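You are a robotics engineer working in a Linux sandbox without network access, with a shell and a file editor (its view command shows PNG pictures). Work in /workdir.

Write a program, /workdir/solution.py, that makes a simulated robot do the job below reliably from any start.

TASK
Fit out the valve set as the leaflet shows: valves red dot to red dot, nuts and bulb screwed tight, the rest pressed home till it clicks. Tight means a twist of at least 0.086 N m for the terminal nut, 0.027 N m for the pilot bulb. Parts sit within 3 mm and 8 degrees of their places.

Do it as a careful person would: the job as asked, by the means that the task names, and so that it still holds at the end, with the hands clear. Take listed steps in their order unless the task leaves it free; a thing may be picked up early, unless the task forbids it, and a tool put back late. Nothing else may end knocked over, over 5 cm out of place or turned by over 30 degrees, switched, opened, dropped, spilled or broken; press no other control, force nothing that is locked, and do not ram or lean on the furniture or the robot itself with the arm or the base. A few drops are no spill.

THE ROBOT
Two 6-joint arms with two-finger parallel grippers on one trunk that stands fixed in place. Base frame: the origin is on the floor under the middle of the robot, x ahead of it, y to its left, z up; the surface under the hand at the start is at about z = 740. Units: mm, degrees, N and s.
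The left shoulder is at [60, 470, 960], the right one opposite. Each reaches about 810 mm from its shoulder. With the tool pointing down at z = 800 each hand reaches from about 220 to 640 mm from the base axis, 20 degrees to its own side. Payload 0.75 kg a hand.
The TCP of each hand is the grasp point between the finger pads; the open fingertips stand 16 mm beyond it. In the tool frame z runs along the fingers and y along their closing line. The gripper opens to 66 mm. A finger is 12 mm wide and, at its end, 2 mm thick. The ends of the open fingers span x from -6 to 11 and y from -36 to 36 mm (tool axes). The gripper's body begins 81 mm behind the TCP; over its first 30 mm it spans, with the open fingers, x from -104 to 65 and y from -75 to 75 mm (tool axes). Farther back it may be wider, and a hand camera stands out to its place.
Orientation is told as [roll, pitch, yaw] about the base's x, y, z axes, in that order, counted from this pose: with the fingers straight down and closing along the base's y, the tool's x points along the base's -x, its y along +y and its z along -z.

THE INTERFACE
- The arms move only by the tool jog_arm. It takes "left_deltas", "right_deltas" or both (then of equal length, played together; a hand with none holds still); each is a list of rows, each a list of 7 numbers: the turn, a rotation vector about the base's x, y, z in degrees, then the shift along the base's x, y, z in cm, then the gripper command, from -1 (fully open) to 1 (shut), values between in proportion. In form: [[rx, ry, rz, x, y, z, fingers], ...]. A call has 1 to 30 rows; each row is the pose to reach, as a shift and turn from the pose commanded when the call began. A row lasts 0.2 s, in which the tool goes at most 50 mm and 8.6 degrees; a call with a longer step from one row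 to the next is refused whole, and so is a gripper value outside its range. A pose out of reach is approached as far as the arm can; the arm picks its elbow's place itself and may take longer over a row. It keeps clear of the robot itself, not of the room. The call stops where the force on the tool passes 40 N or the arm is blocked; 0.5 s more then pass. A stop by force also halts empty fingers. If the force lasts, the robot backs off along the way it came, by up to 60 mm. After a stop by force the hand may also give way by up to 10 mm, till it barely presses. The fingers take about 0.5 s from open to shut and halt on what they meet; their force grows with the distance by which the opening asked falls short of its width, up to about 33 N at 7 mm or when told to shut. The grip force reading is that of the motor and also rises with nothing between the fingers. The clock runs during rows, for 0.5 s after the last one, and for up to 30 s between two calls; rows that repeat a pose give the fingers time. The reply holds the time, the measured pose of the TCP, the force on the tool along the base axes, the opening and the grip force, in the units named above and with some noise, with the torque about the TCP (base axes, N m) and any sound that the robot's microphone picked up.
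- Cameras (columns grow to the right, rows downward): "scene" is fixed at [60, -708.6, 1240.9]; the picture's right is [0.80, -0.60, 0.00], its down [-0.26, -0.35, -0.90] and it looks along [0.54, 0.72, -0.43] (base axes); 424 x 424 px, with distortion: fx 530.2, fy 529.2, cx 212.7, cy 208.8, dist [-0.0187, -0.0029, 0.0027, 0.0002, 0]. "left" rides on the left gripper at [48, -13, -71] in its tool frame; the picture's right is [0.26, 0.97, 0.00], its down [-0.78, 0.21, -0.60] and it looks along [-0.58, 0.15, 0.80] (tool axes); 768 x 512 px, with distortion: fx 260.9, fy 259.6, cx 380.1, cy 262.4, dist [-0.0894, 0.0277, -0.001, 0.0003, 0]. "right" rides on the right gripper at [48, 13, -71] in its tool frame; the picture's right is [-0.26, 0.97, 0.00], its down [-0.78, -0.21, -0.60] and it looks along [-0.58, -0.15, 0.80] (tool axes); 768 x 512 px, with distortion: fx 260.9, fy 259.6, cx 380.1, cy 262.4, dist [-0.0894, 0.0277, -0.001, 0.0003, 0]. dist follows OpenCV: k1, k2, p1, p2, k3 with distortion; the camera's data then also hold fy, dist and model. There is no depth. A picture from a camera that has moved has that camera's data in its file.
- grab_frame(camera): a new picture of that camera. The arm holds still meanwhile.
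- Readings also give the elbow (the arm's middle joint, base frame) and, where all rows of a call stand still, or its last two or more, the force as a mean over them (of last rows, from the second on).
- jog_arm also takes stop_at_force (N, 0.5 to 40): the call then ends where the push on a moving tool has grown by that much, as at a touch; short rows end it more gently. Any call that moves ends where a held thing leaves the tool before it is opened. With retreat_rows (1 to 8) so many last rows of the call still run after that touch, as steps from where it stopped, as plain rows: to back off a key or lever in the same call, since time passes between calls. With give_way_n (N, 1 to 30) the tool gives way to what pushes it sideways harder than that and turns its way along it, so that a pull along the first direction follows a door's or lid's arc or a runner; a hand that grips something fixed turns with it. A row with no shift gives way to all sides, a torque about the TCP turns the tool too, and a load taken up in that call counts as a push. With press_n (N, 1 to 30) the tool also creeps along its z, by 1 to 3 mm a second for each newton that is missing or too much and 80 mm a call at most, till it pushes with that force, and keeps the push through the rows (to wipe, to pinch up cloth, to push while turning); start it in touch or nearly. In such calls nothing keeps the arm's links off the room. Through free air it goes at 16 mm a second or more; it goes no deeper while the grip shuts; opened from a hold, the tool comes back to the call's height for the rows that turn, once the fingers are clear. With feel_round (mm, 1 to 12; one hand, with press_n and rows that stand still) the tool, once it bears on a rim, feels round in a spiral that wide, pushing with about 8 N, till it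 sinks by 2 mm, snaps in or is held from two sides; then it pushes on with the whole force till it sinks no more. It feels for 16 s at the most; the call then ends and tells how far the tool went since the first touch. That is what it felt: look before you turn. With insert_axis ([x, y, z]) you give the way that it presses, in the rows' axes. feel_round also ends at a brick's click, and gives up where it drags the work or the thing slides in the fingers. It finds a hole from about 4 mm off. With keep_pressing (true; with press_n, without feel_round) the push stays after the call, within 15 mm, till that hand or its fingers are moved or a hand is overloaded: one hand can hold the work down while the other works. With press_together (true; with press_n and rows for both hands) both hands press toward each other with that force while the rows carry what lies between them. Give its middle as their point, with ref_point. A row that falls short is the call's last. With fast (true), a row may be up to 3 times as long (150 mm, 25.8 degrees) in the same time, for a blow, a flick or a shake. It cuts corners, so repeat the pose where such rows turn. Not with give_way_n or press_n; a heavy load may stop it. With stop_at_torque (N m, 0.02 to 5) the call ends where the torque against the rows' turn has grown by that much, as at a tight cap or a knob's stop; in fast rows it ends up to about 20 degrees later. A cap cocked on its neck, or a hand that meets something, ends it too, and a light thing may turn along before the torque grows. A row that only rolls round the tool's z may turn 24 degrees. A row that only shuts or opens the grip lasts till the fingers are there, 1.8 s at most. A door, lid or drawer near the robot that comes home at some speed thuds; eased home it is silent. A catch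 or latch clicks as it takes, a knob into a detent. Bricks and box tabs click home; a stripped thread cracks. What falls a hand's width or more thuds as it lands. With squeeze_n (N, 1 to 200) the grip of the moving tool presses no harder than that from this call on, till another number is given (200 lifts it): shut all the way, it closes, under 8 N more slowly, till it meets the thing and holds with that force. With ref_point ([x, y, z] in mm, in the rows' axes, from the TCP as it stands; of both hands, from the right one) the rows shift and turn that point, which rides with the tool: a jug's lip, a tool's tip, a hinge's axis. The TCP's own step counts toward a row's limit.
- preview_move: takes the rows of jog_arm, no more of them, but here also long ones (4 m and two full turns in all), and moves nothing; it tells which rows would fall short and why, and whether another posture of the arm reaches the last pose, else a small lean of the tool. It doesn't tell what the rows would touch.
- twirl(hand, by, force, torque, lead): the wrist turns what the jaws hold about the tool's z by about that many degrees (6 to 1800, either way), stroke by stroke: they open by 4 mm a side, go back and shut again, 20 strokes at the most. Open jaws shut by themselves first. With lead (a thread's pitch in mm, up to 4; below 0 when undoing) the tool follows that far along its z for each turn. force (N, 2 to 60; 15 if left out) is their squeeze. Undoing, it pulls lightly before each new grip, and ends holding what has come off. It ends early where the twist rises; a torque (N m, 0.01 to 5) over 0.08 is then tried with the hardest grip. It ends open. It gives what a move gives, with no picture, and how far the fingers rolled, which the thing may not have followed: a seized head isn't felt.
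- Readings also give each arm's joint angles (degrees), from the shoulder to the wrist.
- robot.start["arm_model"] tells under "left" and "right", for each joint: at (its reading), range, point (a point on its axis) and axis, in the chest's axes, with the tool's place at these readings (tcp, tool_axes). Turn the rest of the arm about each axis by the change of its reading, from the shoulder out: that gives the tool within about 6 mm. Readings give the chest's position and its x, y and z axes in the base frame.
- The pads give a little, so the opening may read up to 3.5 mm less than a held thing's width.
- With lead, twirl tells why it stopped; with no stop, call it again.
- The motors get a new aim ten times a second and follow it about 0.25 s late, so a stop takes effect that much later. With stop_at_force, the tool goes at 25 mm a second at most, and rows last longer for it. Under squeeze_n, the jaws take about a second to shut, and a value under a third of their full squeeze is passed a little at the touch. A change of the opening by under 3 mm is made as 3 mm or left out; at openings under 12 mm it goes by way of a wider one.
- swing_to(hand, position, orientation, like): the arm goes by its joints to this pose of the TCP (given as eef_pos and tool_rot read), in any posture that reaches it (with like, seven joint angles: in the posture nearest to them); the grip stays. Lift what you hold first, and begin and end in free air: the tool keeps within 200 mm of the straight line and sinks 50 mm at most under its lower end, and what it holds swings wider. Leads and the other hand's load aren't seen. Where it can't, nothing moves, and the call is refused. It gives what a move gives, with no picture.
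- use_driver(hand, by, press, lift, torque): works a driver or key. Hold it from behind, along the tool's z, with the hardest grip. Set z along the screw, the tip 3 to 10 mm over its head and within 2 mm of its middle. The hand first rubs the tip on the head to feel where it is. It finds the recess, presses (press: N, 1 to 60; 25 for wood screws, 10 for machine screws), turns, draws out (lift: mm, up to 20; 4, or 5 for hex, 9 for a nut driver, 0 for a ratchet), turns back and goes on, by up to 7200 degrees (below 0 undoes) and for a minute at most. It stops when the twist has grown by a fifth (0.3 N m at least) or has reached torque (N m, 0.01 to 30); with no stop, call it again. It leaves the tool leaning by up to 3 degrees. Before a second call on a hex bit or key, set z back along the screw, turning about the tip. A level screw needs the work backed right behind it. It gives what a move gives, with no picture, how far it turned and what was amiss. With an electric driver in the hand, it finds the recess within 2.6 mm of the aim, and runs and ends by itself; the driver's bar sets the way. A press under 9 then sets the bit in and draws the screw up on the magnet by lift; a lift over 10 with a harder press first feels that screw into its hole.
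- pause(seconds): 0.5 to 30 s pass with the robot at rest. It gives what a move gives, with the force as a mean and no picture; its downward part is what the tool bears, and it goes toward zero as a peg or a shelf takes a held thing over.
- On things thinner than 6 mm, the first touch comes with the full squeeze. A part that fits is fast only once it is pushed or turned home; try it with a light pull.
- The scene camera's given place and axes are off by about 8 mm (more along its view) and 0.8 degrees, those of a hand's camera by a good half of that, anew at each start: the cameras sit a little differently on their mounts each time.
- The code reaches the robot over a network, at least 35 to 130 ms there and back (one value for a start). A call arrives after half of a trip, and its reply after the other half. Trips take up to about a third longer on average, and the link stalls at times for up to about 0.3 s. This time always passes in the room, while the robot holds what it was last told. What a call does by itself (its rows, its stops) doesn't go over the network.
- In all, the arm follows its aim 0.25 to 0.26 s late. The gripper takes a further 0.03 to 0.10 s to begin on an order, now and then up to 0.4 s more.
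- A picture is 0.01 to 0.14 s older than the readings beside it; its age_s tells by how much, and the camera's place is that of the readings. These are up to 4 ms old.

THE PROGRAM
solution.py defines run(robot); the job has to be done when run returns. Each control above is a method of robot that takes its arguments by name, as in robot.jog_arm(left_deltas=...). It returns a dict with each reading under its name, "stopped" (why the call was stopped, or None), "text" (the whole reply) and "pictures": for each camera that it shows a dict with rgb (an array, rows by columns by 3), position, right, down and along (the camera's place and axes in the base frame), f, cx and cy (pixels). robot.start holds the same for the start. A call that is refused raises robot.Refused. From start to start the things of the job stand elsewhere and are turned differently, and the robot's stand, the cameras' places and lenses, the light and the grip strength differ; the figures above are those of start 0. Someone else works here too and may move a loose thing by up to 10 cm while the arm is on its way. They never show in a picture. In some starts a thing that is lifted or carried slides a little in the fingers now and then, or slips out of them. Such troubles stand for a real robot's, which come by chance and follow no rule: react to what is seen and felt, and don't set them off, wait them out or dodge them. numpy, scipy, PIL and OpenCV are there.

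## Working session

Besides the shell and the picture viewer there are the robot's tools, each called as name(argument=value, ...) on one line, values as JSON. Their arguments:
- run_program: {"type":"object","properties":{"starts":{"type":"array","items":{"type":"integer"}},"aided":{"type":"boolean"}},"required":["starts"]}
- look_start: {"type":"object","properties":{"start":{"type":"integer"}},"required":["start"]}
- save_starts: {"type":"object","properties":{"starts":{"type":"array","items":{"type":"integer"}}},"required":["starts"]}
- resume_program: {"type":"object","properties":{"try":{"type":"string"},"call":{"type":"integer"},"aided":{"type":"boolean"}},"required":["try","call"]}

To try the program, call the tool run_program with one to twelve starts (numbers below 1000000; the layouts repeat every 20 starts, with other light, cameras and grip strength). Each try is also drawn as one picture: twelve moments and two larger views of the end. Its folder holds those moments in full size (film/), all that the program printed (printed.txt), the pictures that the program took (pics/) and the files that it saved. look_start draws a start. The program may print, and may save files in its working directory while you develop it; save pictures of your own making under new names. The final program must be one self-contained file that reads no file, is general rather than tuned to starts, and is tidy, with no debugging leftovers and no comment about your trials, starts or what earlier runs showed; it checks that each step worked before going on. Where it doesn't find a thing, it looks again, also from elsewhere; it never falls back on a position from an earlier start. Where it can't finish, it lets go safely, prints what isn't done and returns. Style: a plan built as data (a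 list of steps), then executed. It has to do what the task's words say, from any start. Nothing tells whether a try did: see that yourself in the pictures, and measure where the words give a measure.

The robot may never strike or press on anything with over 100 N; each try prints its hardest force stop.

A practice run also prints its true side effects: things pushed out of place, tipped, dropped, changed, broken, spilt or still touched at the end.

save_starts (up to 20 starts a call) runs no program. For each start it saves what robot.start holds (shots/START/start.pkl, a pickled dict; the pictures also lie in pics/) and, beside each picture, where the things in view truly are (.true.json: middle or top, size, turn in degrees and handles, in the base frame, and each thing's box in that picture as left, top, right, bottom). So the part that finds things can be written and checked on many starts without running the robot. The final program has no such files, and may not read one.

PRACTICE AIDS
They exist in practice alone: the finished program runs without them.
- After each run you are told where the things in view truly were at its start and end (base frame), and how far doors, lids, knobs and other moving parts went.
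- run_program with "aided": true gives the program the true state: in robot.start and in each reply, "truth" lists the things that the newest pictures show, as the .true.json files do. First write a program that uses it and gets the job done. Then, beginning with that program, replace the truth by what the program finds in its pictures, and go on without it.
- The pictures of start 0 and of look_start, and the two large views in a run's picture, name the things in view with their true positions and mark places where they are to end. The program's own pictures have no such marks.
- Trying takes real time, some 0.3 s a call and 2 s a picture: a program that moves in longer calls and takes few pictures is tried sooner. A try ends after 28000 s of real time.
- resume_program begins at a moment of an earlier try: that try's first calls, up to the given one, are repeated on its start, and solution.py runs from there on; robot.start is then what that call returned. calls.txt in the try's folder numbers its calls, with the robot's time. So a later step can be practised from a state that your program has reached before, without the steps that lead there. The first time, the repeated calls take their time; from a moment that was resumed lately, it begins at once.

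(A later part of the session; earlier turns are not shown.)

```bash
cd /workdir; cat src/30_models* src/40_arm*
```

```text
# ----------------------------------------------------------------------------------------
# The things of the job. Each one's frame lies in the middle of its underside, z up.
# A colour is red, green, blue and how far it can be relied on.
# ----------------------------------------------------------------------------------------
BENCH, BEECH, WALNUT = (155, 120, 92, 0.5), (198, 148, 98, 1), (75, 40, 28, 0.6)
MAROON, BLACK, CHARCOAL, HOLE = (78, 46, 43, 0.6), (38, 37, 39, 0.8), (28, 27, 30, 1), (12, 12, 12, 1)
NICKEL, BRASS, COPPER, MIRROR = (185, 180, 175, 0.8), (200, 150, 55, 0.7), (175, 80, 42, 0.8), (130, 110, 90, 0)
CHINA, IVORY, OPAL, BAKELITE = (205, 195, 185, 1), (205, 190, 165, 1), (220, 208, 200, 1), (50, 42, 38, 0.8)
RED, ORANGE, BLUE = (215, 60, 55, 1), (215, 100, 50, 1), (70, 90, 170, 0.8)
GREEN, YELLOW, CRIMSON = (50, 115, 65, 1), (185, 155, 55, 1), (150, 45, 45, 1)

PANEL = 52.0
VALVE_PINS = ((-8, 0), (8, 0), (0, 11), (0, -7))


def around(middle, half):
    return middle - half, middle + half


def case_shape():
    shape, sockets = Shape(), PANEL + 13
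    shape.box((-154, 154), (-99, 99), (0, 12), WALNUT, gap=12, rounded=3)
    shape.hull(list(itertools.product((-147, 147), (-92, 92), (12, PANEL - 3))), WALNUT)
    shape.box((-145.2, 145.2), (-90.6, 90.6), (PANEL - 3, PANEL), MAROON, gap=6, rounded=3, foot=False)
    for place in itertools.product((-140, 140), (-84.4, 84.4)):
        shape.disc(place, 2.6, PANEL + 0.5, NICKEL)
    for x in (-108, -36, 36, 108):
        shape.box(around(x, 19.1), (37.8, 80), (PANEL, sockets), BLACK, rounded=3, gap=3)
        for dx, dy in VALVE_PINS:
            shape.disc((x + dx, 60.3 + dy), 4.03, sockets, NICKEL)
        shape.disc((x, 42.5), 2.9, sockets, RED)
    for x in (-120, -74, -28, 78):
        shape.box(around(x, 8.1), around(2, 17.1), (PANEL, sockets), BLACK, rounded=2, gap=3)
        for y in around(2, 9):
            shape.disc((x, y), 4.03, sockets, NICKEL)
    for x in around(26, 16.5):
        shape.box(around(x, 3), around(2, 6.56), (PANEL, PANEL + 3.7), BRASS)
        for y in around(2, 7.93):
            shape.box(around(x, 3), around(y, 1.37), (PANEL, PANEL + 10), BRASS)
    shape.lathe((124, 2), [(11.1, PANEL), (11.1, PANEL + 2.65)], CHINA)
    shape.lathe((124, 2), [(8.5, PANEL + 2.65), (8.5, PANEL + 12.8)], BRASS)
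    for place, top in (((-115, -58), 21.5), ((-57, -58), 21.5), ((-4, -60), 13.9), ((34, -60), 13.9)):
        shape.lathe(place, [(8.05, PANEL), (8.05, PANEL + 1.9)], NICKEL, [1])
        shape.lathe(place, [(2.9, PANEL + 1.9), (2.9, PANEL + top - 2), (2.06, PANEL + top)], BRASS, [0, 2])
    for place in ((80, -60), (126, -60)):
        shape.lathe(place, [(8, PANEL), (8, PANEL + 11.6)], BRASS)
        shape.lathe(place, [(2.42, PANEL + 11.6), (2.42, PANEL + 21.9), (1.6, PANEL + 22.9)], BRASS, [2])
    return shape.done()


def board_shape():
    shape = Shape().box((-59.9, 60), (-121.7, 127.3), (0, 8), BEECH, gap=4)
    shape.lathe((34, -19), [(11.1, 8), (11.1, 17.4)], BEECH, [1])
    for side in (-1, 1):
        shape.box(around(32.1 + side * 7.7, 4.5), around(31.1, 23), (8, 21), BEECH, gap=4)
        shape.box(around(-25.9, 19.45), around(30.55 + side * 7, 2), (8, 10.2), BEECH, gap=4, foot=False)
        for y in around(-19, 9.5):
            shape.box(around(-26 + side * 14, 4.8), around(y, 2.3), (8, 19), BEECH, gap=4, foot=False)
    return shape.done()


def rack_shape():
    shape = Shape().box((-63, 56.9), (-125, 125), (0, 8), BEECH, gap=6)
    for x in ((-63, -39.3), (-27.3, 14), (35.7, 56.9)):
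        shape.box(x, (-125, 125), (8, 18.4), BEECH, gap=4, foot=False)
    return shape.done()


def resistor_shape():
    shape, frame = Shape(), pose((0, 0, 6), ry(90))
    shape.lathe(frame, [(6.18, -13.9), (6.18, 13.9)], ORANGE, [])
    for ends in ((-21.1, -13.9), (13.9, 21.1)):
        shape.lathe(frame, [(5.81, z) for z in ends], NICKEL)
    return shape.done()


def bulb_shape():
    dome = [(8 * np.cos(a * RAD), 27 + 7 * np.sin(a * RAD)) for a in (0, 22, 45, 68, 85)]
    shape = Shape().lathe((0, 0), [(3.4, 0), (4.7, 1.3), (4.7, 13)], BRASS, [])
    return shape.lathe((0, 0), [(4.4, 13), (8, 17.2)] + dome, OPAL, []).done()


def strap_shape():
    shape, across = Shape(), (-6.25, 6.25)
    shape.box((-10, 10), across, (7, 8.5), COPPER)
    for side in (-1, 1):
        shape.lathe((23 * side, 0), [(8.13, 0), (8.13, 1.5)], COPPER)
        shape.disc((23 * side, 0), 2.73, 1.5, (90, 65, 45, 0.3))
        shape.box(around(15 * side, 5), across, (0, 1.5), COPPER)
        riser = shape.hull([(side * x, y, z) for x, z in ((10, 1.5), (8.5, 0), (10, 8.5), (8.5, 7)) for y in across],
                           COPPER)
        for y in across:
            shape.line((10 * side, y, 1.5), (10 * side, y, 8.5), riser)
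    return shape.done()


def nut_shape():
    return Shape().lathe((0, 0), [(9.34, 0), (9.34, 11.15)], BRASS).disc((0, 0), 2.66, 11.15, HOLE).done()


def knob_shape():
    return Shape().lathe((0, 0), [(10.35, 0), (10.35, 14.1), (8.03, 17.3)], IVORY).done()


def wheel_shape():
    profile = [(24.1, 0), (24.1, 1.5), (14, 5.04), (14.43, 5.04), (14.08, 17), (12.44, 20)]
    return Shape().lathe((0, 0), profile, BLACK, [0, 5]).done()


def condenser_shape():
    shape = Shape().box((-8.07, 8.07), (-17.14, 17.14), (11, 44.65), IVORY, rounded=2)
    shape.box((-8.17, 8.17), (-17.24, 17.24), (35, 36.6), BLACK, rounded=2)
    for y in (-9, 9):
        shape.lathe((0, y), [(2, 0), (2, 11)], NICKEL, [0])
    return shape.done()


def coil_shape(colour):
    shape, frame = Shape(), pose((0, 0, 51.6), ry(90))
    shape.lathe(frame, [(24.76, -6.58), (24.76, 6.58)], colour)
    shape.lathe(frame, [(13.33, -6.68), (13.33, 6.68)], BAKELITE, outline=False)
    shape.box((-7, 7), (-15.4, 15.4), (11.5, 29.1), BAKELITE)
    for y in (-9, 9):
        shape.lathe((0, y), [(2, 0), (2, 11.5)], NICKEL, [0])
    return shape.done()


def valve_shape(colour):
    shape = Shape().lathe((0, 0), [(14.45, 12), (14.45, 36)], MIRROR)
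    shape.lathe((0, 0), [(13.38, 36), (14.54, 43.6), (18.93, 56.15), (19.95, 69.2), (15.26, 79.4), (10.84, 83.5)],
                colour, [])
    shape.lathe((0, 0), [(2, 83.5), (1, 87)], colour, [], outline=False)
    shape.disc(pose((0, -10.47, 83.5), rx(23.5)), 2.77, 0.3, RED).disc(pose((0, -14.45, 23.1), rx(90)), 2.74, 0.1, RED)
    for place in VALVE_PINS:
        shape.lathe(place, [(1.8, 0), (1.8, 12)], NICKEL, [0])
    return shape.done()


def finger_corners(side, width):
    """In the tool's frame: the corners of a finger's inner face, and those of its back."""
    inner = [(x, side * (width / 2 + 0.1 * (16.2 - z)), z)
             for x, z in ((7.93, 16.45), (-1.98, 16.55), (-29.44, -59), (18.64, -59), (18.64, -38))]
    back = [(x, side * (width / 2 + y), z)
            for x, y, z in ((7.93, 1.8, 16.45), (-1.98, 1.8, 16.55), (-29.44, 25, -59), (19.72, 25, -59),
                            (19.72, 28.7, -44))]
    return np.array(inner), np.array(back)


def jaws_shape(width):
    shape = Shape()
    for side in (-1, 1):
        inner, back = finger_corners(side, width)
        finger = shape.hull(np.r_[inner, back], CHARCOAL)
        for a, b, part, gap, trim in ((inner[1], inner[2], 0.85, 1, 1.5), (back[0], back[4], 0.85, 1, 1.5),
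                                      (inner[0], inner[1], 1, 1, 1), (inner[0], inner[4], 0.8, 2, 1)):
            shape.line(a, a + part * (b - a), finger, gap, trim)
        shape.lathe(pose((16.26, side * width / 2, -49.04), rx(-90 * side)), [(10.49, 7.5), (10.49, 26.19)],
                    CHARCOAL, [1], gap=0.7, outline=False)
        shape.hull([(x, side * (width / 2 + y), z) for x in (-17, 21) for y in (8, 26) for z in (-59, -75)], CHARCOAL)
    return shape.done()
# ----------------------------------------------------------------------------------------
# The arms, as their readings tell them
# ----------------------------------------------------------------------------------------
DOWN = np.diag([-1.0, 1.0, -1.0])
UPPER_ARM, FOREARM, HAND = np.array([59.55, 0, 300]), 300.0, 199.75
JOINT_RANGE = np.array([[-165, -100, 10, -165, -100, -160], [165, 69.5, 172, 165, 120, 162]])
STIFFNESS = np.array([75, 260, 260, 75, 80, 11]) * RAD       # N m for a degree between aim and joint


class Trouble(Exception):
    """A step did not go as it should."""


class Arm:
    def __init__(self, robot, side):
        self.robot, self.side = robot, side
        self.sign = 1 if side == 'left' else -1
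        self.shoulder = np.array([60.0, 470.0 * self.sign, 960.0])
        self.senses = np.array([-1, 1, 1, -1, 1, -1]) if side == 'left' else np.ones(6)
        self.read(robot.start)
        self.told_mount = inverse(self.told) @ Picture(robot.start['pictures'][side]).told
        self.mount = self.told_mount
        self.aim = self.joints
        self.fingers, self.held, self.sounds = 1 - self.width / 33, None, ''

    def chain(self, q):
        """The tool's pose at these joint angles, with each joint's axis and a point on it."""
        upper = rz(q[0]) @ ry(q[1])
        fore = upper @ ry(q[2])
        rolled = fore @ rz(q[3])
        axes = rolled @ ry(q[4]) @ rz(q[5])
        elbow = self.shoulder + upper @ UPPER_ARM
        wrist = elbow + fore[:, 2] * FOREARM
        return (pose(wrist + axes[:, 2] * HAND, axes),
                np.array([UP, upper[:, 1], upper[:, 1], fore[:, 2], rolled[:, 1], axes[:, 2]]),
                np.array([self.shoulder, self.shoulder, elbow, wrist, wrist, wrist]))

    def forward(self, q):
        return self.chain(q)[0]

    def jacobian(self, q, point):
        """The shift of a point on the tool and the tool's turn (base axes) for a degree of each joint."""
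        _, axes, pivots = self.chain(q)
        return np.c_[np.cross(axes, point - pivots) * RAD, axes].T

    def stretch(self, tool):
        return norm(tool[:3, 3] - HAND * tool[:3, 2] - self.shoulder)

    def solve(self, tool, near):
        """The joint angles for a pose, elbow up, with the wrist posture that is nearer to near."""
        wrist = tool[:3, 3] - HAND * tool[:3, 2] - self.shoulder
        upper, length = norm(UPPER_ARM), norm(wrist)
        crank = np.arctan2(UPPER_ARM[0], UPPER_ARM[2]) / RAD
        lift, bend = np.arccos(np.clip([(upper ** 2 + length ** 2 - FOREARM ** 2) / (2 * upper * length),
                                        (length ** 2 - upper ** 2 - FOREARM ** 2) / (2 * upper * FOREARM)], -1, 1)) / RAD
        q = np.array([heading(wrist), angle_between(wrist, UP) - lift - crank, bend + crank, 0, 0, 0])
        rest = (rz(q[0]) @ ry(q[1] + q[2])).T @ tool[:3, :3]
        q[3:] = heading(rest[:, 2]), angle_between(rest[:, 2], UP), heading((-rest[2, 0], rest[2, 1]))
        both = wrap(np.array([q, q * [1, 1, 1, 1, -1, 1] + [0, 0, 0, 180, 0, 180]]))
        return both[abs(both - near).sum(1).argmin()]

    def read(self, reply):
        get = lambda name: np.array(reply[f'{self.side}_{name}'], float)
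        self.joints = get('joint angles')[[0, 1, 3, 4, 5, 6]] * self.senses
        self.width, self.force = float(get('grip_width')), get('ft_force')
        self.torque = get('wrist_torque')
        self.settle_reading(pose(get('eef_pos'),
                                 Rotation.from_euler('xyz', get('tool_rot'), degrees=True).as_matrix() @ DOWN))

    def settle_reading(self, told):
        """Brings the rounded joint angles into line with the told pose."""
        own = self.forward(self.joints)
        slope = self.jacobian(self.joints, own[:3, 3])
        miss = np.r_[told[:3, 3] - own[:3, 3], turn_of(told[:3, :3] @ own[:3, :3].T)]
        self.joints = self.joints + np.linalg.solve(slope.T @ slope + 0.5 * np.eye(6), slope.T @ miss)
        self.told = self.forward(self.joints)

    def take(self, reply, aim):
        """Takes in the reply to a move toward aim; returns why the arm stopped, if it did."""
        self.read(reply)
        self.aim = self.joints - self.lag(self.joints, 0) if reply['stopped'] else aim
        self.sounds += ' '.join(line for line in reply['text'].lower().splitlines() if line.startswith('heard'))
        if self.held and self.width < 0.55 * self.held.kind.width:
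            raise Trouble(f'the {self.held.name} has left the fingers')
        return reply['stopped']

    def send(self, aims, **options):
        """Plays one row for each set of joint aims; returns why the arm stopped, if it did."""
        for first in range(0, len(aims), 30):
            start, rows = self.forward(self.aim), []
            for aim in aims[first:first + 30]:
                tool = self.forward(aim)
                rows.append([*turn_of(tool[:3, :3] @ start[:3, :3].T).tolist(),
                             *((tool - start)[:3, 3] / 10).tolist(), float(self.fingers)])
            stopped = self.take(self.robot.jog_arm(**{self.side + '_deltas': rows}, **options), aim)
            if stopped:
                return stopped

    def swing(self, q):
        """Goes by the joints; this also makes the aim known exactly."""
        aim = q - self.lag(q, np.sign(q - self.joints) * (abs(q - self.joints) > 2))
        tool = self.forward(aim)
        return self.take(self.robot.swing_to(
            hand=self.side, position=tool[:3, 3].tolist(), like=np.insert(aim * self.senses, 2, 0).tolist(),
            orientation=Rotation.from_matrix(tool[:3, :3] @ DOWN).as_euler('xyz', degrees=True).tolist()), aim)

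    def lag(self, q, way):
        """Where the joints come to rest, counted from their aim, after moving that way (-1, 0 or 1)."""
        tool = self.forward(q)
        lever = norm((carry(tool, (0, 0, -100)) - self.shoulder)[:2]) / 500
        sag = np.array([0, 1.22 * lever, 0.57, 0, 0.03, 0])
        return sag - way * np.array([0.27, 0.32 + 0.45 * lever, 0.33, 0.08, 0.08, 0.22])

    def trace(self, path, push=0.0, **options):
        """Moves the joints themselves along a path, aiming beyond it by what they will trail; may push down."""
        ends = [self.lag(self.joints, way) for way in (1, -1)]
        way = np.clip((ends[1] + ends[0] - 2 * (self.joints - self.aim)) / (ends[1] - ends[0]), -1, 1)
        before, aims = self.joints, []
        for q in path:
            share = np.clip((q - before) / 0.15, -1, 1)
            way = way + abs(share) * (np.sign(share) - way)
            before = np.where(abs(share) == 1, q, before)
            aims.append(q - self.lag(q, way) + self.yielding(q, (0, 0, 0), push))
        return self.send(self.spaced(aims) + aims[-1:] * 2, **options)

    def spaced(self, aims):
        """The same way in steps that are short enough for a row."""
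        result, last = [], self.aim
        for aim in aims:
            step = twist_between(self.forward(last), self.forward(aim))
            count = int(max(norm(step[:3]) / 40, norm(step[3:]) / 7.5)) + 1
            result += [last + (aim - last) * (k + 1) / count for k in range(count)]
            last = aim
        return result

    def yielding(self, q, point, push):
        """How far beyond q the joints are to aim for that point of the tool to push down with this force."""
        return -push * self.jacobian(q, carry(self.forward(q), point))[2] / RAD / 1000 / STIFFNESS

    def bear_down(self, q, point, push):
        aim = q - self.lag(q, np.array([0, 1, 0, 0, 0, 0])) + self.yielding(q, point, push)
        return self.send(self.spaced([(self.aim + aim) / 2, aim, aim]))

    def relax(self):
        """Aims the joints at where they are, so that the hand stays put when it lets go."""
        aim = self.joints - self.lag(self.joints, 0)
        return self.send(self.spaced([(self.aim + aim) / 2, aim]))

    def clicked(self):
        return 'snap' in self.sounds or 'click' in self.sounds

    def open(self, width, **options):
        self.fingers = float(np.clip(1 - width / 33, -1, 1))
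        return self.send([self.aim], **options)
```

```bash
cd /workdir; cat src/50_world* src/60_planner*
```

```text
# ----------------------------------------------------------------------------------------
# Where things truly are. One Kalman filter holds the arms' reading errors and the places
# of the case, the board and the rack; each part rides on one of these or on a hand.
# ----------------------------------------------------------------------------------------
ARM_DOUBT = np.r_[0.5, 0.5, 0.5, 1.5, 1.5, 3.5, [3.0] * 3, [1.0] * 3, [0.3] * 3, [0.3] * 3, [0.12] * 3]
LOCAL = slice(15, 21)


@dataclass(eq=False)
class Thing:
    name: str
    shape: Shape
    parent: object = None
    at: np.ndarray = field(default_factory=pose)
    kind: object = None


def sweep(picture, camera, shape, at, radius, yaws, pitch=1.4, keep=6):
    """Slides and turns a shape over the table in a view from straight above; the likeliest poses."""
    middle, size = at[:3, 3], norm(shape.solids[:, :3].max(0) - shape.solids[:, :3].min(0)) / 2 + 40
    count = 2 * int((radius + size + 30) / pitch)
    view = pose(camera[:3, 3], np.diag([1.0, -1.0, -1.0]))
    focus = (camera[2, 3] - middle[2]) / pitch
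    centre = count / 2 - carry(inverse(view), middle)[:2] / pitch
    rays = np.dstack([(np.indices((count, count)).T - centre) / focus, np.ones((count, count))]).astype('f4')
    pixels = picture.project(rays @ (view[:3, :3].T @ camera[:3, :3]).astype('f4'))
    top = Picture(dict(rgb=picture.sample(pixels).astype('u1'), f=focus, cx=centre[0], cy=centre[1],
                       position=view[:3, 3], right=view[:3, 0], down=view[:3, 1], along=view[:3, 2]))
    maps = top.edge_maps() * picture.shows(pixels, 8)[::2, ::2]
    steps = np.arange(-radius, radius + 1, 2.2 * pitch, dtype='f4')
    found = []
    for yaw in yaws:
        turned = pose(middle, rz(yaw) @ at[:3, :3])
        outline = Outline(top, shape, inverse(view) @ turned, [], -UP, spacing=5.0)
        use = np.arange(0, outline.count, outline.count // 200 + 1)
        scale = focus / 2 / carry(outline.at, outline.points[use])[:, 2:]
        x, y = (np.clip(outline.pixels[use, k, None] / 2 + 0.25 + sign * scale * steps, 0, count // 2 - 1).astype(int)
                for k, sign in ((0, 1), (1, -1)))
        plane = np.round(np.arctan2(*outline.normal[use].T[::-1]) / np.pi * 8).astype(int) % 8
        merit = np.zeros((len(steps), len(steps)), 'f4')
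        for k, weight in enumerate(outline.weight[use] / outline.weight[use].sum()):
            merit += weight * maps[plane[k]][y[k]][:, x[k]]
        peaks = np.argwhere(merit == cv2.dilate(merit, np.ones((5, 5), 'u1')))
        for row, column in peaks[np.argsort(-merit[tuple(peaks.T)])[:keep]]:
            found.append((merit[row, column], shifted(turned, (steps[column], steps[row], 0))))
    return [at for _, at in sorted(found, key=lambda pair: -pair[0])[:keep]]


class World:
    def __init__(self, robot, stands, parts):
        self.robot, self.stands, self.parts = robot, stands, parts
        self.arms = {side: Arm(robot, side) for side in ('left', 'right')}
        self.slots, self.last_look, doubts = {}, {}, []
        for owner in [*self.arms.values(), *stands.values()]:
            doubt = ARM_DOUBT if isinstance(owner, Arm) else [100, 100, 0.5, 30]
            self.slots[owner] = np.arange(len(doubts), len(doubts) + len(doubt))
            doubts += list(doubt)
        self.state, self.variance = np.zeros(len(doubts)), np.diag(np.square(doubts))
        self.mount_fits = {arm: [] for arm in self.arms.values()}

    def tool(self, arm, q=None, state=None):
        """The tool's true pose at the joint readings q."""
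        errors = (self.state if state is None else state)[self.slots[arm]]
        q = arm.joints if q is None else q
        return twisted(shifted(arm.forward(q + errors[:6]), errors[6:9]), errors[9:15] + errors[LOCAL])

    def joints(self, arm, tool, near=None):
        """The joint readings at which the tool truly has this pose."""
        errors = self.state[self.slots[arm]]
        plain = shifted(tool, -errors[6:9]) @ inverse(twisted(pose(), errors[9:15] + errors[LOCAL]))
        return arm.solve(plain, arm.joints if near is None else near) - errors[:6]

    def camera(self, arm, state=None):
        return self.tool(arm, state=state) @ arm.mount

    def pose(self, thing, state=None):
        if isinstance(thing, Arm):
            return self.tool(thing, state=state)
        if thing in self.slots:
            x, y, z, yaw = (self.state if state is None else state)[self.slots[thing]]
            return pose(thing.at[:3, 3] + (x, y, z), rz(yaw) @ thing.at[:3, :3])
        return thing.at if thing.parent is None else self.pose(thing.parent, state) @ thing.at

    def attach(self, part, parent, at=None):
        """Lets a part, at that pose in the base frame, ride on another parent."""
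        at = self.pose(part) if at is None else at
        part.parent, part.at = parent, at if parent is None else inverse(self.pose(parent)) @ at

    def laden(self, stand, without=None):
        riders = [(part.shape, part.at) for part in self.parts.values() if part.parent is stand and part is not without]
        return Shape.joined([(stand.shape, pose())] + riders)

    def others(self, arm, *left_out):
        """All that may hide or lie behind something, in the frame of the arm's camera."""
        into = inverse(self.camera(arm))
        things = [*self.stands.values(), *self.parts.values()]
        return [(jaws_shape(round(arm.width, 1)), inverse(arm.mount))] + [
            (thing.shape, into @ self.pose(thing)) for thing in things
            if thing not in left_out and thing.parent not in left_out]

    def look(self, arm):
        picture = Picture(self.robot.grab_frame(camera=arm.side)['pictures'][arm.side])
        arm.settle_reading(picture.told @ inverse(arm.told_mount))
        local = self.slots[arm][LOCAL]
        kept = 0.93 * np.exp(-norm(arm.joints - self.last_look.get(arm, arm.joints)) / 30)
        self.state[local] *= kept
        self.variance[local] *= kept
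        self.variance[:, local] *= kept
        self.variance[local, local] += (1 - kept ** 2) * ARM_DOUBT[LOCAL] ** 2
        self.last_look[arm] = arm.joints
        return picture

    def calibrate(self, arm, picture):
        """Finds from the fingers' edges how the camera sits on its mount; tells whether it is sure."""
        prior, jaws, up = inverse(arm.told_mount), jaws_shape(round(arm.width, 1)), picture.told[2, :3]
        spread = adjoint(arm.told_mount) @ np.diag([3.5, 3.5, 6, 0.4, 0.4, 0.4])
        fits = self.mount_fits[arm]
        sure = any(fit.support > 0.7 for fit in fits)
        start = inverse(arm.mount) if sure else locate(picture, jaws, prior, spread, [], up, 2500, len(fits)).at
        fit = refine(picture, jaws, start, prior, spread, [], up)
        fits.append(Fit(fit.at, fit.information, fit.support, fit.count, fit.score))
        best = max(fits, key=lambda f: f.support)
        use = [f for f in fits if f.support > best.support - 0.15 and norm(twist_between(best.at, f.at)) < 2]
        weights = [f.information + np.linalg.inv(spread @ spread.T) for f in use]
        pull = sum(weight @ twist_between(best.at, f.at) for weight, f in zip(weights, use))
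        arm.mount = inverse(twisted(best.at, np.linalg.solve(sum(weights), pull)))
        return best.support > 0.7

    def _expect(self, arm, stand, state):
        """The stand's pose in the camera, and how its twist depends on the state."""
        seen = lambda s: inverse(self.camera(arm, s)) @ self.pose(stand, s)
        at, slope = seen(state), np.zeros((6, len(state)))
        for k in np.r_[self.slots[arm], self.slots[stand]]:
            slope[:, k] = twist_between(at, seen(state + 0.01 * (np.arange(len(state)) == k))) * 100
        return at, slope

    def _learn(self, arm, stand, fit):
        noise = np.linalg.inv(fit.information + 1e-4 * np.eye(6)) + np.diag([0.08] * 3 + [0.04] * 3) ** 2
        state = self.state
        for _ in range(3):
            at, slope = self._expect(arm, stand, state)
            gain = self.variance @ slope.T @ np.linalg.inv(slope @ self.variance @ slope.T + noise)
            step = self.state + gain @ (twist_between(at, fit.at) + slope @ (state - self.state)) - state
            state = state + step
            if abs(step).max() < 0.5:
                break
        self.state, self.variance = state, self.variance - gain @ slope @ self.variance
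        self.variance = (self.variance + self.variance.T) / 2

    def track(self, arm, picture, stand, without=None):
        """Fits a stand near where it is thought to be and learns from it; False if it is in view but not there."""
        at, slope = self._expect(arm, stand, self.state)
        shape, others = self.laden(stand, without), self.others(arm, stand)
        if without is not None and without.parent is stand:
            others.append((without.shape, at @ without.at))
        best, slots = None, self.slots[stand]
        for creep in (0.12, 4.0):
            variance = self.variance.copy()
            variance[slots, slots] += (creep * np.array([1, 1, 0, 0.35])) ** 2
            spread = np.linalg.cholesky(2 * slope @ variance @ slope.T + np.diag([0.5] * 3 + [0.25] * 3) ** 2)
            fit = locate(picture, shape, at, spread, others, self.camera(arm)[2, :3])
            note('track', picture, stand.name, fit, twist_between(at, fit.at))
            if best is None or fit.support > best[0].support + 0.06:
                best = fit, variance
            if fit.count < 60:
                return True
            if fit.support > 0.46:
                break
        if best[0].support < 0.35:
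            return False
        self.variance = best[1]
        self._learn(arm, stand, best[0])
        return True

    def find(self, arm, picture, stand, radius, yaws):
        """Searches a picture widely for a stand, forgetting where it was; tells whether it was found."""
        camera, shape = self.camera(arm), self.laden(stand)
        others, fits = self.others(arm, *self.stands.values()), []
        for at in sweep(picture, camera, shape, self.pose(stand), radius, yaws):
            at = inverse(camera) @ at
            spread = np.diag([3.5, 3.5, 0, 1.8, 1.8, 2.2])
            spread[:3, 2] = 9 * unit(inverse(at)[:3, 3])
            fit = locate(picture, shape, at, spread, others, camera[2, :3])
            fits.append(refine(picture, shape, fit.at, fit.at, spread, others, camera[2, :3]))
            if fits[-1].support > 0.55:
                break
        fit = max(fits, key=lambda f: f.support * (f.count >= 80))
        note('find', picture, stand.name, fit, [round(f.support, 2) for f in fits])
        if fit.support < 0.4 or fit.count < 80:
            return False
        at, slots = camera @ fit.at, self.slots[stand]
        stand.at = pose((*at[:2, 3], TABLE), rz(heading(at[:, 0])))
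        slots = slots[[0, 1, 3]]
        self.state[slots], self.variance[slots], self.variance[:, slots] = 0, 0, 0
        self.variance[slots, slots] = 50 ** 2
        self._learn(arm, stand, fit)
        return True
# ----------------------------------------------------------------------------------------
# Choosing grasps and ways. Most sockets lie beyond the reach of an upright tool, so the
# hand takes each part at the lean that it will need when it sets the part down.
# ----------------------------------------------------------------------------------------
STRAIGHT_WRIST = np.array([0, 0, 0, 0, 70, 0])
PAD, TIP = 3.0, 16.5                    # tool x of the pads' middle, tool z of the fingertips
ANY_TURN = tuple(range(0, 360, 15))


@dataclass(eq=False)
class Kind:
    """How a sort of part is held and fitted; heights count from the part's underside."""
    width: float                        # between the jaws
    tips: float                         # height of the fingertips
    bite: float                         # from the fingertips up to the gripped point
    top: float                          # height of its top
    entry: float                        # height over its seat at which it first meets the case
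    caught: float                       # height over its seat below which it is surely on or in its socket
    turns: tuple = ANY_TURN             # turns that leave the part looking the same
    closing: tuple = (0,)               # the jaws' closing line, as turns from the part's y
    room: float = 14.0                  # how much wider than the part the jaws open
    rolls: bool = False                 # whether it is round about the closing line
    stands: bool = True                 # whether it can be stood on the table
    squeeze: float = 200.0              # N; this much is no limit
    strokes: tuple = (0,)               # degrees by which it may be screwed on with one grip, the best first
    twist: float = 0.0                  # N m at which it is tight


@dataclass
class Grasp:
    cost: float
    arm: Arm
    pick: np.ndarray                    # the tool's pose in the frame of the part as it lies
    place: np.ndarray                   # the tool's pose in the frame of the seat
    stroke: float = 0.0


def hold(kind, heading_, lean):
    """The tool's pose in a part's frame; a positive lean lowers the camera's side."""
    height = kind.top / 2 if kind.rolls else kind.tips + kind.bite * np.cos(lean * RAD) + 5 * abs(np.sin(lean * RAD))
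    return pose((0, 0, height), rz(heading_) @ ry(-lean) @ DOWN) @ pose((-PAD, 0, kind.bite - TIP))


@functools.lru_cache(maxsize=32)
def hand_points(sign, width):
    """Points all over the gripper, in the tool's frame."""
    points, along = [], np.linspace(0, 1, 16)[:, None] ** 1.4
    for side in (-1, 1):
        inner, back = finger_corners(side, width)
        ridges = np.array([a + along * (b - a) for a, b in (inner[[0, 4]], inner[[1, 2]], back[[1, 2]], back[[0, 4]])])
        points += [*ridges, *(ridges + np.roll(ridges, 1, 0)) / 2]
        points.append(list(itertools.product((16, 27), side * (width / 2 + np.array([8, 17, 27])), (-41, -50, -60))))
    for x, y, z in (((-30, -15, 0, 14, 28), np.linspace(-75, 75, 11), (-74, -100)),
                    ((44, 55, 66), -13 * sign + np.array([-11, 0, 11]), (-68, -80, -94)),
                    ((-104, -80, -55), (-26, 0, 26), (-92, -118, -145)),
                    ((-35, 0, 35), (-35, 0, 35), (-125, -150, -175, -200))):
        points.append(list(itertools.product(x, y, z)))
    return np.concatenate(points)


class Planner:
    def __init__(self, world):
        self.world = world

    def obstacles(self, *left_out):
        things = [*self.world.stands.values(), *self.world.parts.values()]
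        return Shape.joined([(thing.shape, self.world.pose(thing)) for thing in things
                             if thing not in left_out and not isinstance(thing.parent, Arm)], edges=False)

    @staticmethod
    def clearance(obstacles, points):
        return min([points[:, 2].min() - TABLE] + [obstacles.distance(points[k:k + 150], 12.0)
                                                   for k in range(0, len(points), 150)])

    def strain(self, arm, tool):
        """How awkward a pose is for an arm; infinite where it cannot work there."""
        if arm.stretch(tool) > 610:
            return np.inf
        q = self.world.joints(arm, tool, STRAIGHT_WRIST)
        stretch = arm.stretch(arm.forward(q))
        if stretch > 594 or abs(q[4]) < 9 or (q < JOINT_RANGE[0]).any() or (q > JOINT_RANGE[1] - 2).any():
            return np.inf
        return (max(0, stretch - 556) / 15) ** 2 + (max(0, 30 - abs(q[4])) / 11) ** 2 + (q[3] / 110) ** 2 + (q[5] / 130) ** 2

    def crowding(self, arm, tool, width, obstacles, rises=(0, 14, 32)):
        points = carry(tool, hand_points(arm.sign, round(width)))
        gap = min(self.clearance(obstacles, points + rise * UP) for rise in rises)
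        return np.inf if gap < 1.0 else (max(0, 6 - gap) / 2.2) ** 2

    def best_hold(self, arm, kind, at, holds, obstacles, bound, stroke=0.0):
        """The least (cost, hold) below bound among some holds on a part at this pose, where a stroke begins."""
        best, turned = (bound, None), [at @ pose(axes=rz(a)) for a in sorted({stroke / 2, 0, -stroke / 2})]
        strains = [max(self.strain(arm, a @ h) for a in turned) + extra for extra, h in holds]
        for k in np.argsort(strains):
            if strains[k] >= best[0]:
                break
            cost = strains[k] + max(self.crowding(arm, a @ holds[k][1], kind.width + kind.room, obstacles) for a in turned)
            if cost < best[0]:
                best = (cost, pose(axes=rz(stroke / 2)) @ holds[k][1])
        return best

    def grasp(self, part, source, seat, bound=60.0, kind=None):
        """The easiest way for one hand to bring a part from source to seat, or None."""
        kind, obstacles, best = kind or part.kind, self.obstacles(part), Grasp(bound, None, None, None)
        price = lambda lean: (lean / 22) ** 2 + (0.6 if lean < 0 else 0)
        families = sorted(((price(lean) + 2 * k, stroke, [(0, hold(kind, closing + yaw, lean)) for yaw in kind.turns])
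                           for lean in range(-64, 65, 4) for closing in kind.closing
                           for k, stroke in enumerate(kind.strokes)), key=lambda family: family[0])
        if kind.rolls:
            families = [(0, 0, [(cost / 2, h) for cost, _, holds in families for _, h in holds])]
        for (cost, stroke, holds), arm in itertools.product(families, self.world.arms.values()):
            if cost >= best.cost:
                break
            if max(norm(at[:3, 3] - arm.shoulder) for at in (source, seat)) > 830:
                continue
            placing, place = self.best_hold(arm, kind, seat, holds, obstacles, best.cost - cost, stroke)
            if place is not None:
                picking, pick = self.best_hold(arm, kind, source, holds, obstacles, best.cost - cost - placing)
                if pick is not None:
                    best = Grasp(cost + placing + picking, arm, pick, place, stroke)
        return best if best.arm else None

    def fingertips_on(self, part, seat):
        """How a hand best stands on a seated part: (arm, opening, tool in the seat's frame, touching point)."""
        kind = replace(part.kind, width=0.4 * part.kind.width, room=0, tips=part.kind.top, bite=0, rolls=False)
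        grasp = self.grasp(part, seat, seat, kind=kind)
        if grasp is None:
            raise Trouble(f'the top of the {part.name} is out of reach')
        point = np.array([PAD + np.clip(-35 * grasp.place[2, 0], -4.9, 4.9), 0, TIP])
        return grasp.arm, kind.width, pose(kind.top * UP, grasp.place[:3, :3]) @ pose(-point), point

    def by_way_of_table(self, part, source, seat, bound=60.0):
        """A free spot on the table from which another grasp gets the part to its seat: (grasp, spot) or None."""
        obstacles, case = self.obstacles(part), self.world.pose(self.world.stands['case'])
        spots = [np.array([x, case[1, 3] + y, TABLE]) for y in (0, -50, 50) for x in (case[0, 3] - 175, 290)]
        ring = np.array([(55 * np.cos(a), 55 * np.sin(a), 10) for a in np.arange(24) * np.pi / 12] + [(0, 0, 10)])
        best = None
        for spot in [spot for spot in spots if obstacles.distance(spot + ring) > 5][:3]:
            for yaw in (0,) if part.kind.turns == ANY_TURN else (0, 45, -45):
                rest = pose(spot, rz(yaw) @ seat[:3, :3])
                onward = self.grasp(part, rest, seat, bound=bound)
                first = onward and self.grasp(part, source, rest, bound=bound - onward.cost)
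                if first:
                    bound, best = first.cost + onward.cost - 0.5, (first, rest)
            if best:
                return best

    def within_reach(self, arm, tool, pivot):
        """The pose, leant about a point of the tool toward the shoulder by as much as it takes to reach it."""
        point = carry(tool, pivot)
        for _ in range(8):
            if arm.stretch(arm.forward(self.world.joints(arm, tool))) < 598:
                return tool
            tool = pose(point, turn(unit(np.cross(arm.shoulder - point, tool[:3, 2])))) @ pose(-point) @ tool
        raise Trouble('the place is out of reach with this grip')

    def raised(self, arm, tool, rise, near):
        """The joints for a pose lifted by rise, drawn in toward the shoulder if need be."""
        tool = shifted(tool, rise * UP)
        inward = unit((arm.shoulder - tool[:3, 3]) * [1, 1, 0])
        for _ in range(40):
            q = self.world.joints(arm, tool, near)
            if arm.stretch(arm.forward(q)) < 601:
                break
            tool = shifted(tool, 2 * inward)
        return q

    def way(self, arm, q):
        """How far to rise here, and how far above the goal to arrive, for a clear swing between."""
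        obstacles, here, there = self.obstacles(), self.world.tool(arm), self.world.tool(arm, q)
        points = hand_points(arm.sign, round(arm.width))[::2]
        if arm.held:
            points = np.r_[points, carry(arm.held.at, arm.held.shape.edges[::5, :3])]
        for level in min(here[2, 3], there[2, 3]) + np.arange(0, 281, 35):
            rises = [max(0, level - tool[2, 3]) for tool in (here, there)]
            a, b = self.raised(arm, here, rises[0], arm.joints), self.raised(arm, there, rises[1], q)
            steps = np.linspace(0, 1, 3 + int(abs(b - a).max() / 2.5))
            if all(self.clearance(obstacles, carry(self.world.tool(arm, a + (b - a) * s), points)) > 11 for s in steps):
                break
        return rises
```

```bash
cd /workdir; cat src/70_hands* src/80_fitter* src/90_plan*
```

```text
# ----------------------------------------------------------------------------------------
# Moving and looking
# ----------------------------------------------------------------------------------------
FINGERTIPS = np.array([PAD, 0, TIP])


def leaning(place, heading_, lean):
    return pose(place, rz(heading_) @ ry(-lean) @ DOWN)


def above(at, height):
    return shifted(at, height * UP)


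class Hands:
    def __init__(self, world):
        self.world, self.planner, self.case = world, Planner(world), world.stands['case']

    def glide(self, arm, tool, step=14.0):
        """A straight move to a true pose."""
        start = self.world.tool(arm)
        twist, path = twist_between(start, tool), [arm.joints]
        count = int(max(norm(twist[:3]) / step, norm(twist[3:]) / 5)) + 1
        for k in range(1, count + 1):
            path.append(self.planner.raised(arm, twisted(start, twist * k / count), 0, path[-1]))
        stopped = arm.trace(path[1:])
        note('glide', 'err', (self.world.tool(arm) - tool)[:3, 3], 'rot', turn_of(self.world.tool(arm)[:3, :3] @ tool[:3, :3].T), 'q', arm.joints, 'e', arm.joints - arm.aim)
        if stopped:
            raise Trouble(f'the {arm.side} arm was {stopped}')

    def rise(self, arm, height):
        self.glide(arm, above(self.world.tool(arm), height), step=20.0)

    def settle(self, arm, tool, point, tolerance=1.0):
        """Brings a point of the tool to where it is at that pose; returns by how much it is off."""
        for _ in range(2):
            self.glide(arm, tool)
            miss = carry(self.world.tool(arm), point) - carry(tool, point)
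            if norm(miss[:2]) < tolerance and abs(miss[2]) < 2 * tolerance:
                break
        return miss

    def swivel(self, arm, axis, grip, angle, **options):
        """Turns the tool about the z of the pose axis; grip is its pose there at the angle 0."""
        path, start = [arm.joints], heading((inverse(axis) @ self.world.tool(arm) @ inverse(grip))[:, 0])
        for a in np.linspace(start, angle, int(abs(angle - start) / 7) + 2):
            path.append(self.world.joints(arm, axis @ pose(axes=rz(a)) @ grip, path[-1]))
        return arm.trace(path[1:], **options)

    def travel(self, arm, tool):
        """Goes to a pose by a clear way."""
        q = self.planner.raised(arm, tool, 0, STRAIGHT_WRIST)
        here, there = self.planner.way(arm, q)
        if here > 1:
            self.rise(arm, here)
        stopped = arm.swing(self.planner.raised(arm, tool, there, q))
        if stopped:
            raise Trouble(f'the {arm.side} arm was {stopped}')
        if there > 1:
            self.glide(arm, tool)

    def stand_by(self, arm):
        home = leaning((330, 330 * arm.sign, 990), 0, 0)
        if norm((self.world.tool(arm) - home)[:3, 3]) > 60:
            self.travel(arm, home)

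    def make_room_for(self, arm):
        for other in self.world.arms.values():
            if other is not arm:
                self.stand_by(other)

    def find_stand(self, arm, stand):
        """Searches for a stand from above, from several sides if need be."""
        middle = self.world.pose(stand)[:3, 3]
        for back, aside, height in ((110, 0, 1000), (150, 70, 1000), (90, -70, 1020), (170, 0, 950)):
            place = min(middle[0] - back, 440), middle[1] + aside + 50 * arm.sign * (stand is self.case), height
            self.travel(arm, leaning(place, 0, 8))
            picture = self.world.look(arm)
            if not arm.held:
                self.world.calibrate(arm, picture)
            if self.world.find(arm, picture, stand, 130, np.arange(-42, 43, 3.5)):
                return
        raise Trouble(f'the {stand.name} was not found')

    def survey(self, first_looks, close_looks):
        """Finds the stands, and learns how the cameras sit and how the arms' readings err."""
        world = self.world
        for side, name in first_looks:
            self.find_stand(world.arms[side], world.stands[name])
        for rounds in range(3):
            sure = {}
            for side, names, place, heading_, lean in close_looks:
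                arm = world.arms[side]
                self.make_room_for(arm)
                self.travel(arm, leaning(carry(world.pose(world.stands[names[0]]), place), heading_ + 20 * rounds, lean))
                picture = world.look(arm)
                sure[side] = world.calibrate(arm, picture)
                for name in names:
                    world.track(arm, picture, world.stands[name])
            if all(sure.values()):
                return

    def look(self, arm, stand, without=None):
        """A new picture, in which the stand has to be where it was."""
        picture = self.world.look(arm)
        if not self.world.track(arm, picture, stand, without):
            self.find_stand(arm, stand)
            raise Trouble(f'the {stand.name} had to be found again')
        return picture

    def fit_part(self, arm, picture, part, *spreads):
        """Fits a part round its pose, within ever wider spreads until it fits well; returns (support, pose)."""
        camera, best = self.world.camera(arm), None
        prior, others = inverse(camera) @ self.world.pose(part), self.world.others(arm, part)
        for spread in spreads:
            fit = locate(picture, part.shape, prior, spread, others, camera[2, :3])
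            note('part', picture, part.name, fit, 'score', fit.score, twist_between(prior, fit.at))
            if best is None or fit.support > best.support + 0.08:
                best = fit
            if best.support > 0.5:
                break
        return best.support, camera @ best.at

    def look_at_held(self, arm, stand):
        """Looks how the held part sits in the fingers, in which it may have slid."""
        part, picture = arm.held, self.look(arm, stand)
        into = adjoint(inverse(part.at) @ pose(FINGERTIPS - 2 * UP))
        support, at = self.fit_part(arm, picture, part, into @ np.diag([0.8, 0.4, 0.8, 1, 3, 1]),
                                    into @ np.diag([2.5, 0.5, 3, 1.5, 9, 1.5]))
        self.world.attach(part, arm, at)
        return support
# ----------------------------------------------------------------------------------------
# The actions that a step of the plan is made of. Each checks its own result.
# ----------------------------------------------------------------------------------------
# Where to try for a socket, in mm from where it is seen; the hand looks again before every third try.
PROBES = [(0, 0)] * 3 + [radius * rz(angle)[:2, 0] for radius, first in ((1.2, 0), (0.6, 30), (2.2, 30))
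                         for angle in first + np.array([0, 120, 240, 60, 180, 300])]


class Fitter(Hands):
    grasp = None                        # by which the part of the present step was taken

    def seat(self, step):
        return self.world.pose(self.case) @ pose(np.add(step.seat, (0, 0, PANEL)))

    def offset(self, part, seat):
        """By how much the middle of a part is off its place on that seat."""
        at, middle = inverse(seat) @ self.world.pose(part), part.kind.top / 2 * UP
        note('STATE', at[:3, 3], 'tilt', at[:2, 2] / RAD, 'yaw', heading(at[:, 0]))
        return carry(at, middle) - middle

    def sight(self, arm, part):
        """Looks where a part that is to be picked up stands."""
        before = self.world.pose(part)
        picture = self.look(arm, part.parent or self.case, without=part)
        support, at = self.fit_part(arm, picture, part, np.diag([1.5, 1.5, 0.3, 0.3, 0.3, 2]),
                                    np.diag([6, 6, 0.5, 0.5, 0.5, 8]))
        if support < 0.25:
            raise Trouble(f'the {part.name} is not where it was')
        self.world.attach(part, part.parent, at)
        if norm((at - before)[:3, 3]) > 12:
            raise Trouble(f'the {part.name} has been moved')

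    def pick(self, part, grasp):
        world, arm, kind, stand = self.world, grasp.arm, part.kind, part.parent or self.case
        goal = lambda: world.pose(part) @ grasp.pick
        tallest = max(world.pose(p)[2, 3] + p.kind.top for p in world.parts.values() if p.parent is part.parent)
        self.make_room_for(arm)
        arm.open(kind.width + kind.room)
        self.travel(arm, above(goal(), max(26, tallest + 12 - carry(goal(), FINGERTIPS)[2])))
        self.sight(arm, part)
        self.glide(arm, above(goal(), 16))
        self.sight(arm, part)
        if self.settle(arm, goal(), FINGERTIPS)[2] > 4.5:
            raise Trouble(f'the fingers did not get down beside the {part.name}')
        arm.open(0, squeeze_n=kind.squeeze)
        note('closed', arm.width)
        if not -4.5 < arm.width - kind.width < 1.5:
            raise Trouble(f'the fingers did not close on the {part.name}')
        world.attach(part, arm)
        part.at = shifted(part.at, (0, -carry(part.at, kind.top / 2 * UP)[1], 0)) @ grasp.pick @ inverse(grasp.place)
        arm.held, self.grasp = part, grasp
        self.rise(arm, 28)
        self.look_at_held(arm, stand)

    def let_go(self, arm, parent, at):
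        part, arm.held = arm.held, None
        arm.relax()
        arm.open(part.kind.width + part.kind.room)
        self.world.attach(part, parent, at)

    def stand_down(self, arm, spot):
        """Stands the held part on the table."""
        part = arm.held
        goal = lambda: spot @ inverse(part.at)
        self.travel(arm, above(goal(), 26))
        self.look_at_held(arm, self.case)
        self.settle(arm, above(goal(), 4), part.at[:3, 3])
        for depth in (1.5, 4):
            self.glide(arm, above(goal(), -depth))
            if self.offset(part, spot)[2] < 1:
                break
        at = self.world.pose(part)
        self.let_go(arm, None, pose((*at[:2, 3], TABLE), rz(heading(at[:, 0]))))
        self.rise(arm, 35)

    def fetch(self, step):
        """Takes the part up so that it can be fitted, standing it on the table once if that is easier."""
        part, planner = self.world.parts[step.name], self.planner
        if isinstance(part.parent, Arm):
            return
        grasp = planner.grasp(part, self.world.pose(part), self.seat(step))
        if grasp is None or (grasp.cost > 8 and part.parent and part.kind.stands):
            detour = planner.by_way_of_table(part, self.world.pose(part), self.seat(step), grasp.cost - 3 if grasp else 60)
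            if detour:
                note('via table', detour[0].arm.side, detour[0].cost)
                self.pick(part, detour[0])
                self.stand_down(detour[0].arm, detour[1])
                grasp = planner.grasp(part, self.world.pose(part), self.seat(step))
        if grasp is None:
            raise Trouble(f'the {part.name} is out of reach')
        note('grasp', grasp.arm.side, grasp.cost, -np.arcsin(grasp.place[2, 0]) / RAD, grasp.stroke)
        self.pick(part, grasp)

    def insert(self, step):
        """Lowers the held part into its socket or onto its post, as far as it goes freely."""
        part = self.world.parts[step.name]
        arm, kind = part.parent, part.kind
        goal = lambda height, probe=(0, 0): self.seat(step) @ pose((*probe, height)) @ inverse(part.at)
        near = lambda *where: self.planner.within_reach(arm, goal(*where), part.at[:3, 3])
        self.travel(arm, goal(kind.entry + 28))
        self.look_at_held(arm, self.case)
        arm.sounds = ''
        for count, probe in enumerate(PROBES):
            if count % 3 == 0:
                self.glide(arm, near(kind.entry + 7))
                self.look_at_held(arm, self.case)
            self.glide(arm, near(kind.entry + 2.5, probe))
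            for aimed in (*np.arange(kind.entry - 3, 1, -3.5), -1):
                self.glide(arm, near(aimed, probe))
                off = self.offset(part, self.seat(step))
                if off[2] > aimed + 2.4:
                    break
            if off[2] < kind.caught and norm(off[:2]) < 3.5:
                return
            note('missed', off)
        raise Trouble(f'the {part.name} does not go in')

    def push(self, arm, tool, point, most):
        """Pushes straight down, harder and harder, until it clicks or that point of the tool sinks past its place."""
        for force in range(10, most + 1, 4):
            height = (carry(self.world.tool(arm), point) - carry(tool, point))[2]
            note('push', force, height, arm.force)
            if arm.clicked() or height < -3:
                break
            if arm.bear_down(self.world.joints(arm, above(tool, height - 0.5)), point, force):
                break

    def press(self, step):
        """Presses the part home till it clicks: in the grip, or else with the fingertips from above."""
        part, seat = self.world.parts[step.name], self.seat(step)
        arm = part.parent
        tool = self.planner.within_reach(arm, seat @ inverse(part.at), part.at[:3, 3])
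        self.push(arm, tool, carry(part.at, part.kind.top / 2 * UP), 30)
        note('pressed', self.offset(part, seat), arm.sounds)
        self.let_go(arm, self.case, seat)
        self.rise(arm, 30)
        for _ in range(3):
            if arm.clicked():
                return
            arm, opening, tool, point = self.planner.fingertips_on(part, self.seat(step))
            self.make_room_for(arm)
            self.travel(arm, above(self.seat(step) @ tool, 28))
            arm.open(opening)
            arm.sounds = ''
            self.look(arm, self.case, without=part)
            tool = self.seat(step) @ tool
            self.settle(arm, above(tool, part.kind.caught + 2), point)
            for height in np.arange(part.kind.caught - 2, -2, -3):
                self.glide(arm, above(tool, height))
                if (carry(self.world.tool(arm), point) - carry(tool, point))[2] > height + 2:
                    break
            self.push(arm, tool, point, 46)
            arm.relax()
            self.rise(arm, 30)
        if not arm.clicked():
            raise Trouble(f'the {part.name} does not click home')

    def lay(self, step):
        arm = self.world.parts[step.name].parent
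        self.let_go(arm, self.case, self.seat(step))
        self.rise(arm, 30)

    def seen_seated(self, arm, step):
        """Where the part is seen to sit, in the frame of its seat."""
        part = self.world.parts[step.name]
        picture = self.look(arm, self.case, without=part)
        support, at = self.fit_part(arm, picture, part, np.diag([0.4, 0.4, 2.5, 1.5, 1.5, 1.5]))
        return support, inverse(self.seat(step)) @ at

    def screw(self, step):
        part, grasp = self.world.parts[step.name], self.grasp
        arm, kind = part.parent, part.kind
        self.swivel(arm, above(self.seat(step), self.offset(part, self.seat(step))[2]), inverse(part.at), -grasp.stroke, push=4)
        self.let_go(arm, self.case, self.seat(step))
        down = 0
        for k in range(45):
            self.swivel(arm, self.seat(step), grasp.place, 0)
            if k % 2 == 0:
                support, at = self.seen_seated(arm, step)
                note('HEIGHT', k, at[2, 3])
                down += at[2, 3] < 0.7
            if down >= 4:
                break
            arm.open(0, squeeze_n=kind.squeeze)
            stopped = self.swivel(arm, self.seat(step), grasp.place, -grasp.stroke, push=1.5)
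            note('stroke', k, 'tz', arm.torque[2], 'e6', (arm.joints - arm.aim)[5], 'z', (inverse(self.seat(step)) @ self.world.tool(arm))[2, 3] - grasp.place[2, 3], 'w', arm.width)
            arm.open(kind.width + kind.room)
        getattr(self, 'experiment', lambda *a: 0)(step, arm, grasp)
        self.rise(arm, 30)
# ----------------------------------------------------------------------------------------
# The job
# ----------------------------------------------------------------------------------------
RESISTOR = Kind(width=42.2, tips=2, bite=3.5, top=12, entry=6, caught=7.5, turns=(0, 180), closing=(90,), room=10,
                rolls=True, stands=False)
BULB = Kind(width=16, tips=17, bite=5, top=34, entry=10, caught=6.5, room=10, squeeze=12, strokes=(90, 70, 50),
            twist=0.027, stands=False)
STRAP = Kind(width=12.5, tips=0.5, bite=6, top=8.5, entry=11.3, caught=3, turns=(0, 180))
NUT = Kind(width=18.7, tips=4.5, bite=4, top=11.2, entry=9.8, caught=7, room=10, squeeze=24, strokes=(70, 55, 40),
           twist=0.086)
KNOB = Kind(width=20.7, tips=3.5, bite=4.5, top=17.3, entry=12, caught=8.5)
WHEEL = Kind(width=28.6, tips=7, bite=4, top=20, entry=19.6, caught=14)
CONDENSER = Kind(width=16.2, tips=22, bite=8, top=44.6, entry=11, caught=8.5, turns=(0, 180), closing=(90,),
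    stands=False)
COIL = Kind(width=14.5, tips=56, bite=8, top=76.4, entry=11.5, caught=9, turns=(0, 180), closing=(90,),
    stands=False)
VALVE = Kind(width=39.5, tips=55, bite=8, top=84, entry=12, caught=9.5, turns=(0,), closing=ANY_TURN, room=12)


@dataclass
class Step:
    name: str
    kind: Kind
    shape: Shape
    stand: str                          # what the part lies on at first
    store: tuple                        # its place there
    seat: tuple                         # its place on the case, the height counted from the panel
    actions: tuple                      # names of the Fitter's actions


PRESS, SCREW, LAY = (('fetch', 'insert', last) for last in ('press', 'screw', 'lay'))
PLAN = [
    Step('resistor', RESISTOR, resistor_shape(), 'board', (-25.8, 30.55, 8), (26, 2, 3.7), PRESS),
    Step('pilot bulb', BULB, bulb_shape(), 'board', (34, -19, 8), (124, 2, 2.7), SCREW),
    Step('copper strap', STRAP, strap_shape(), 'board', (-26, -19, 16), (103, -60, 11.6), LAY),
    Step('left nut', NUT, nut_shape(), 'board', (-30, -100, 8), (80, -60, 13.1), SCREW),
    Step('right nut', NUT, nut_shape(), 'board', (30, -100, 8), (126, -60, 13.1), SCREW),
    Step('left knob', KNOB, knob_shape(), 'board', (-30, -59, 8), (-4, -60, 1.9), PRESS),
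    Step('right knob', KNOB, knob_shape(), 'board', (30, -59, 8), (34, -60, 1.9), PRESS),
    Step('left wheel', WHEEL, wheel_shape(), 'board', (-30, 95, 8), (-115, -58, 1.9), PRESS),
    Step('right wheel', WHEEL, wheel_shape(), 'board', (30, 95, 8), (-57, -58, 1.9), PRESS),
    Step('condenser', CONDENSER, condenser_shape(), 'board', (32.1, 31.1, 10), (78, 2, 2), PRESS),
    Step('green coil', COIL, coil_shape(GREEN), 'rack', (-33.15, -75, 8), (-74, 2, 1.5), PRESS),
    Step('yellow coil', COIL, coil_shape(YELLOW), 'rack', (-33.15, 0, 8), (-28, 2, 1.5), PRESS),
    Step('red coil', COIL, coil_shape(CRIMSON), 'rack', (-33.15, 75, 8), (-120, 2, 1.5), PRESS),
    Step('third valve', VALVE, valve_shape(MIRROR), 'rack', (25, -96, 8), (36, 60.3, 1), PRESS),
    Step('second valve', VALVE, valve_shape(MIRROR), 'rack', (25, -32, 8), (-36, 60.3, 1), PRESS),
    Step('blue valve', VALVE, valve_shape(BLUE), 'rack', (25, 32, 8), (108, 60.3, 1), PRESS),
    Step('first valve', VALVE, valve_shape(MIRROR), 'rack', (25, 96, 8), (-108, 60.3, 1), PRESS),
]

# Each stand: its shape and about where to begin looking for it.
STANDS = {'rack': (rack_shape(), (520, 250)), 'board': (board_shape(), (520, -280)), 'case': (case_shape(), (520, -10))}
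FIRST_LOOKS = [('left', 'rack'), ('right', 'board'), ('right', 'case')]
# The hand, the stands it sees, and its place over the first of them, its heading and its lean.
CLOSE_LOOKS = [('right', ('case', 'board'), (60, -70, 170), 30, 20),
               ('right', ('board', 'case'), (0, -30, 150), 0, 0),
               ('left', ('case', 'rack'), (-60, -70, 170), -30, 20),
               ('left', ('rack', 'case'), (0, -70, 190), 0, 0)]


def furnish(robot):
    stands = {name: Thing(name, shape, at=pose((*place, TABLE), rz(-90))) for name, (shape, place) in STANDS.items()}
    parts = {step.name: Thing(step.name, step.shape, stands[step.stand], pose(step.store), step.kind) for step in PLAN}
    return World(robot, stands, parts)
```

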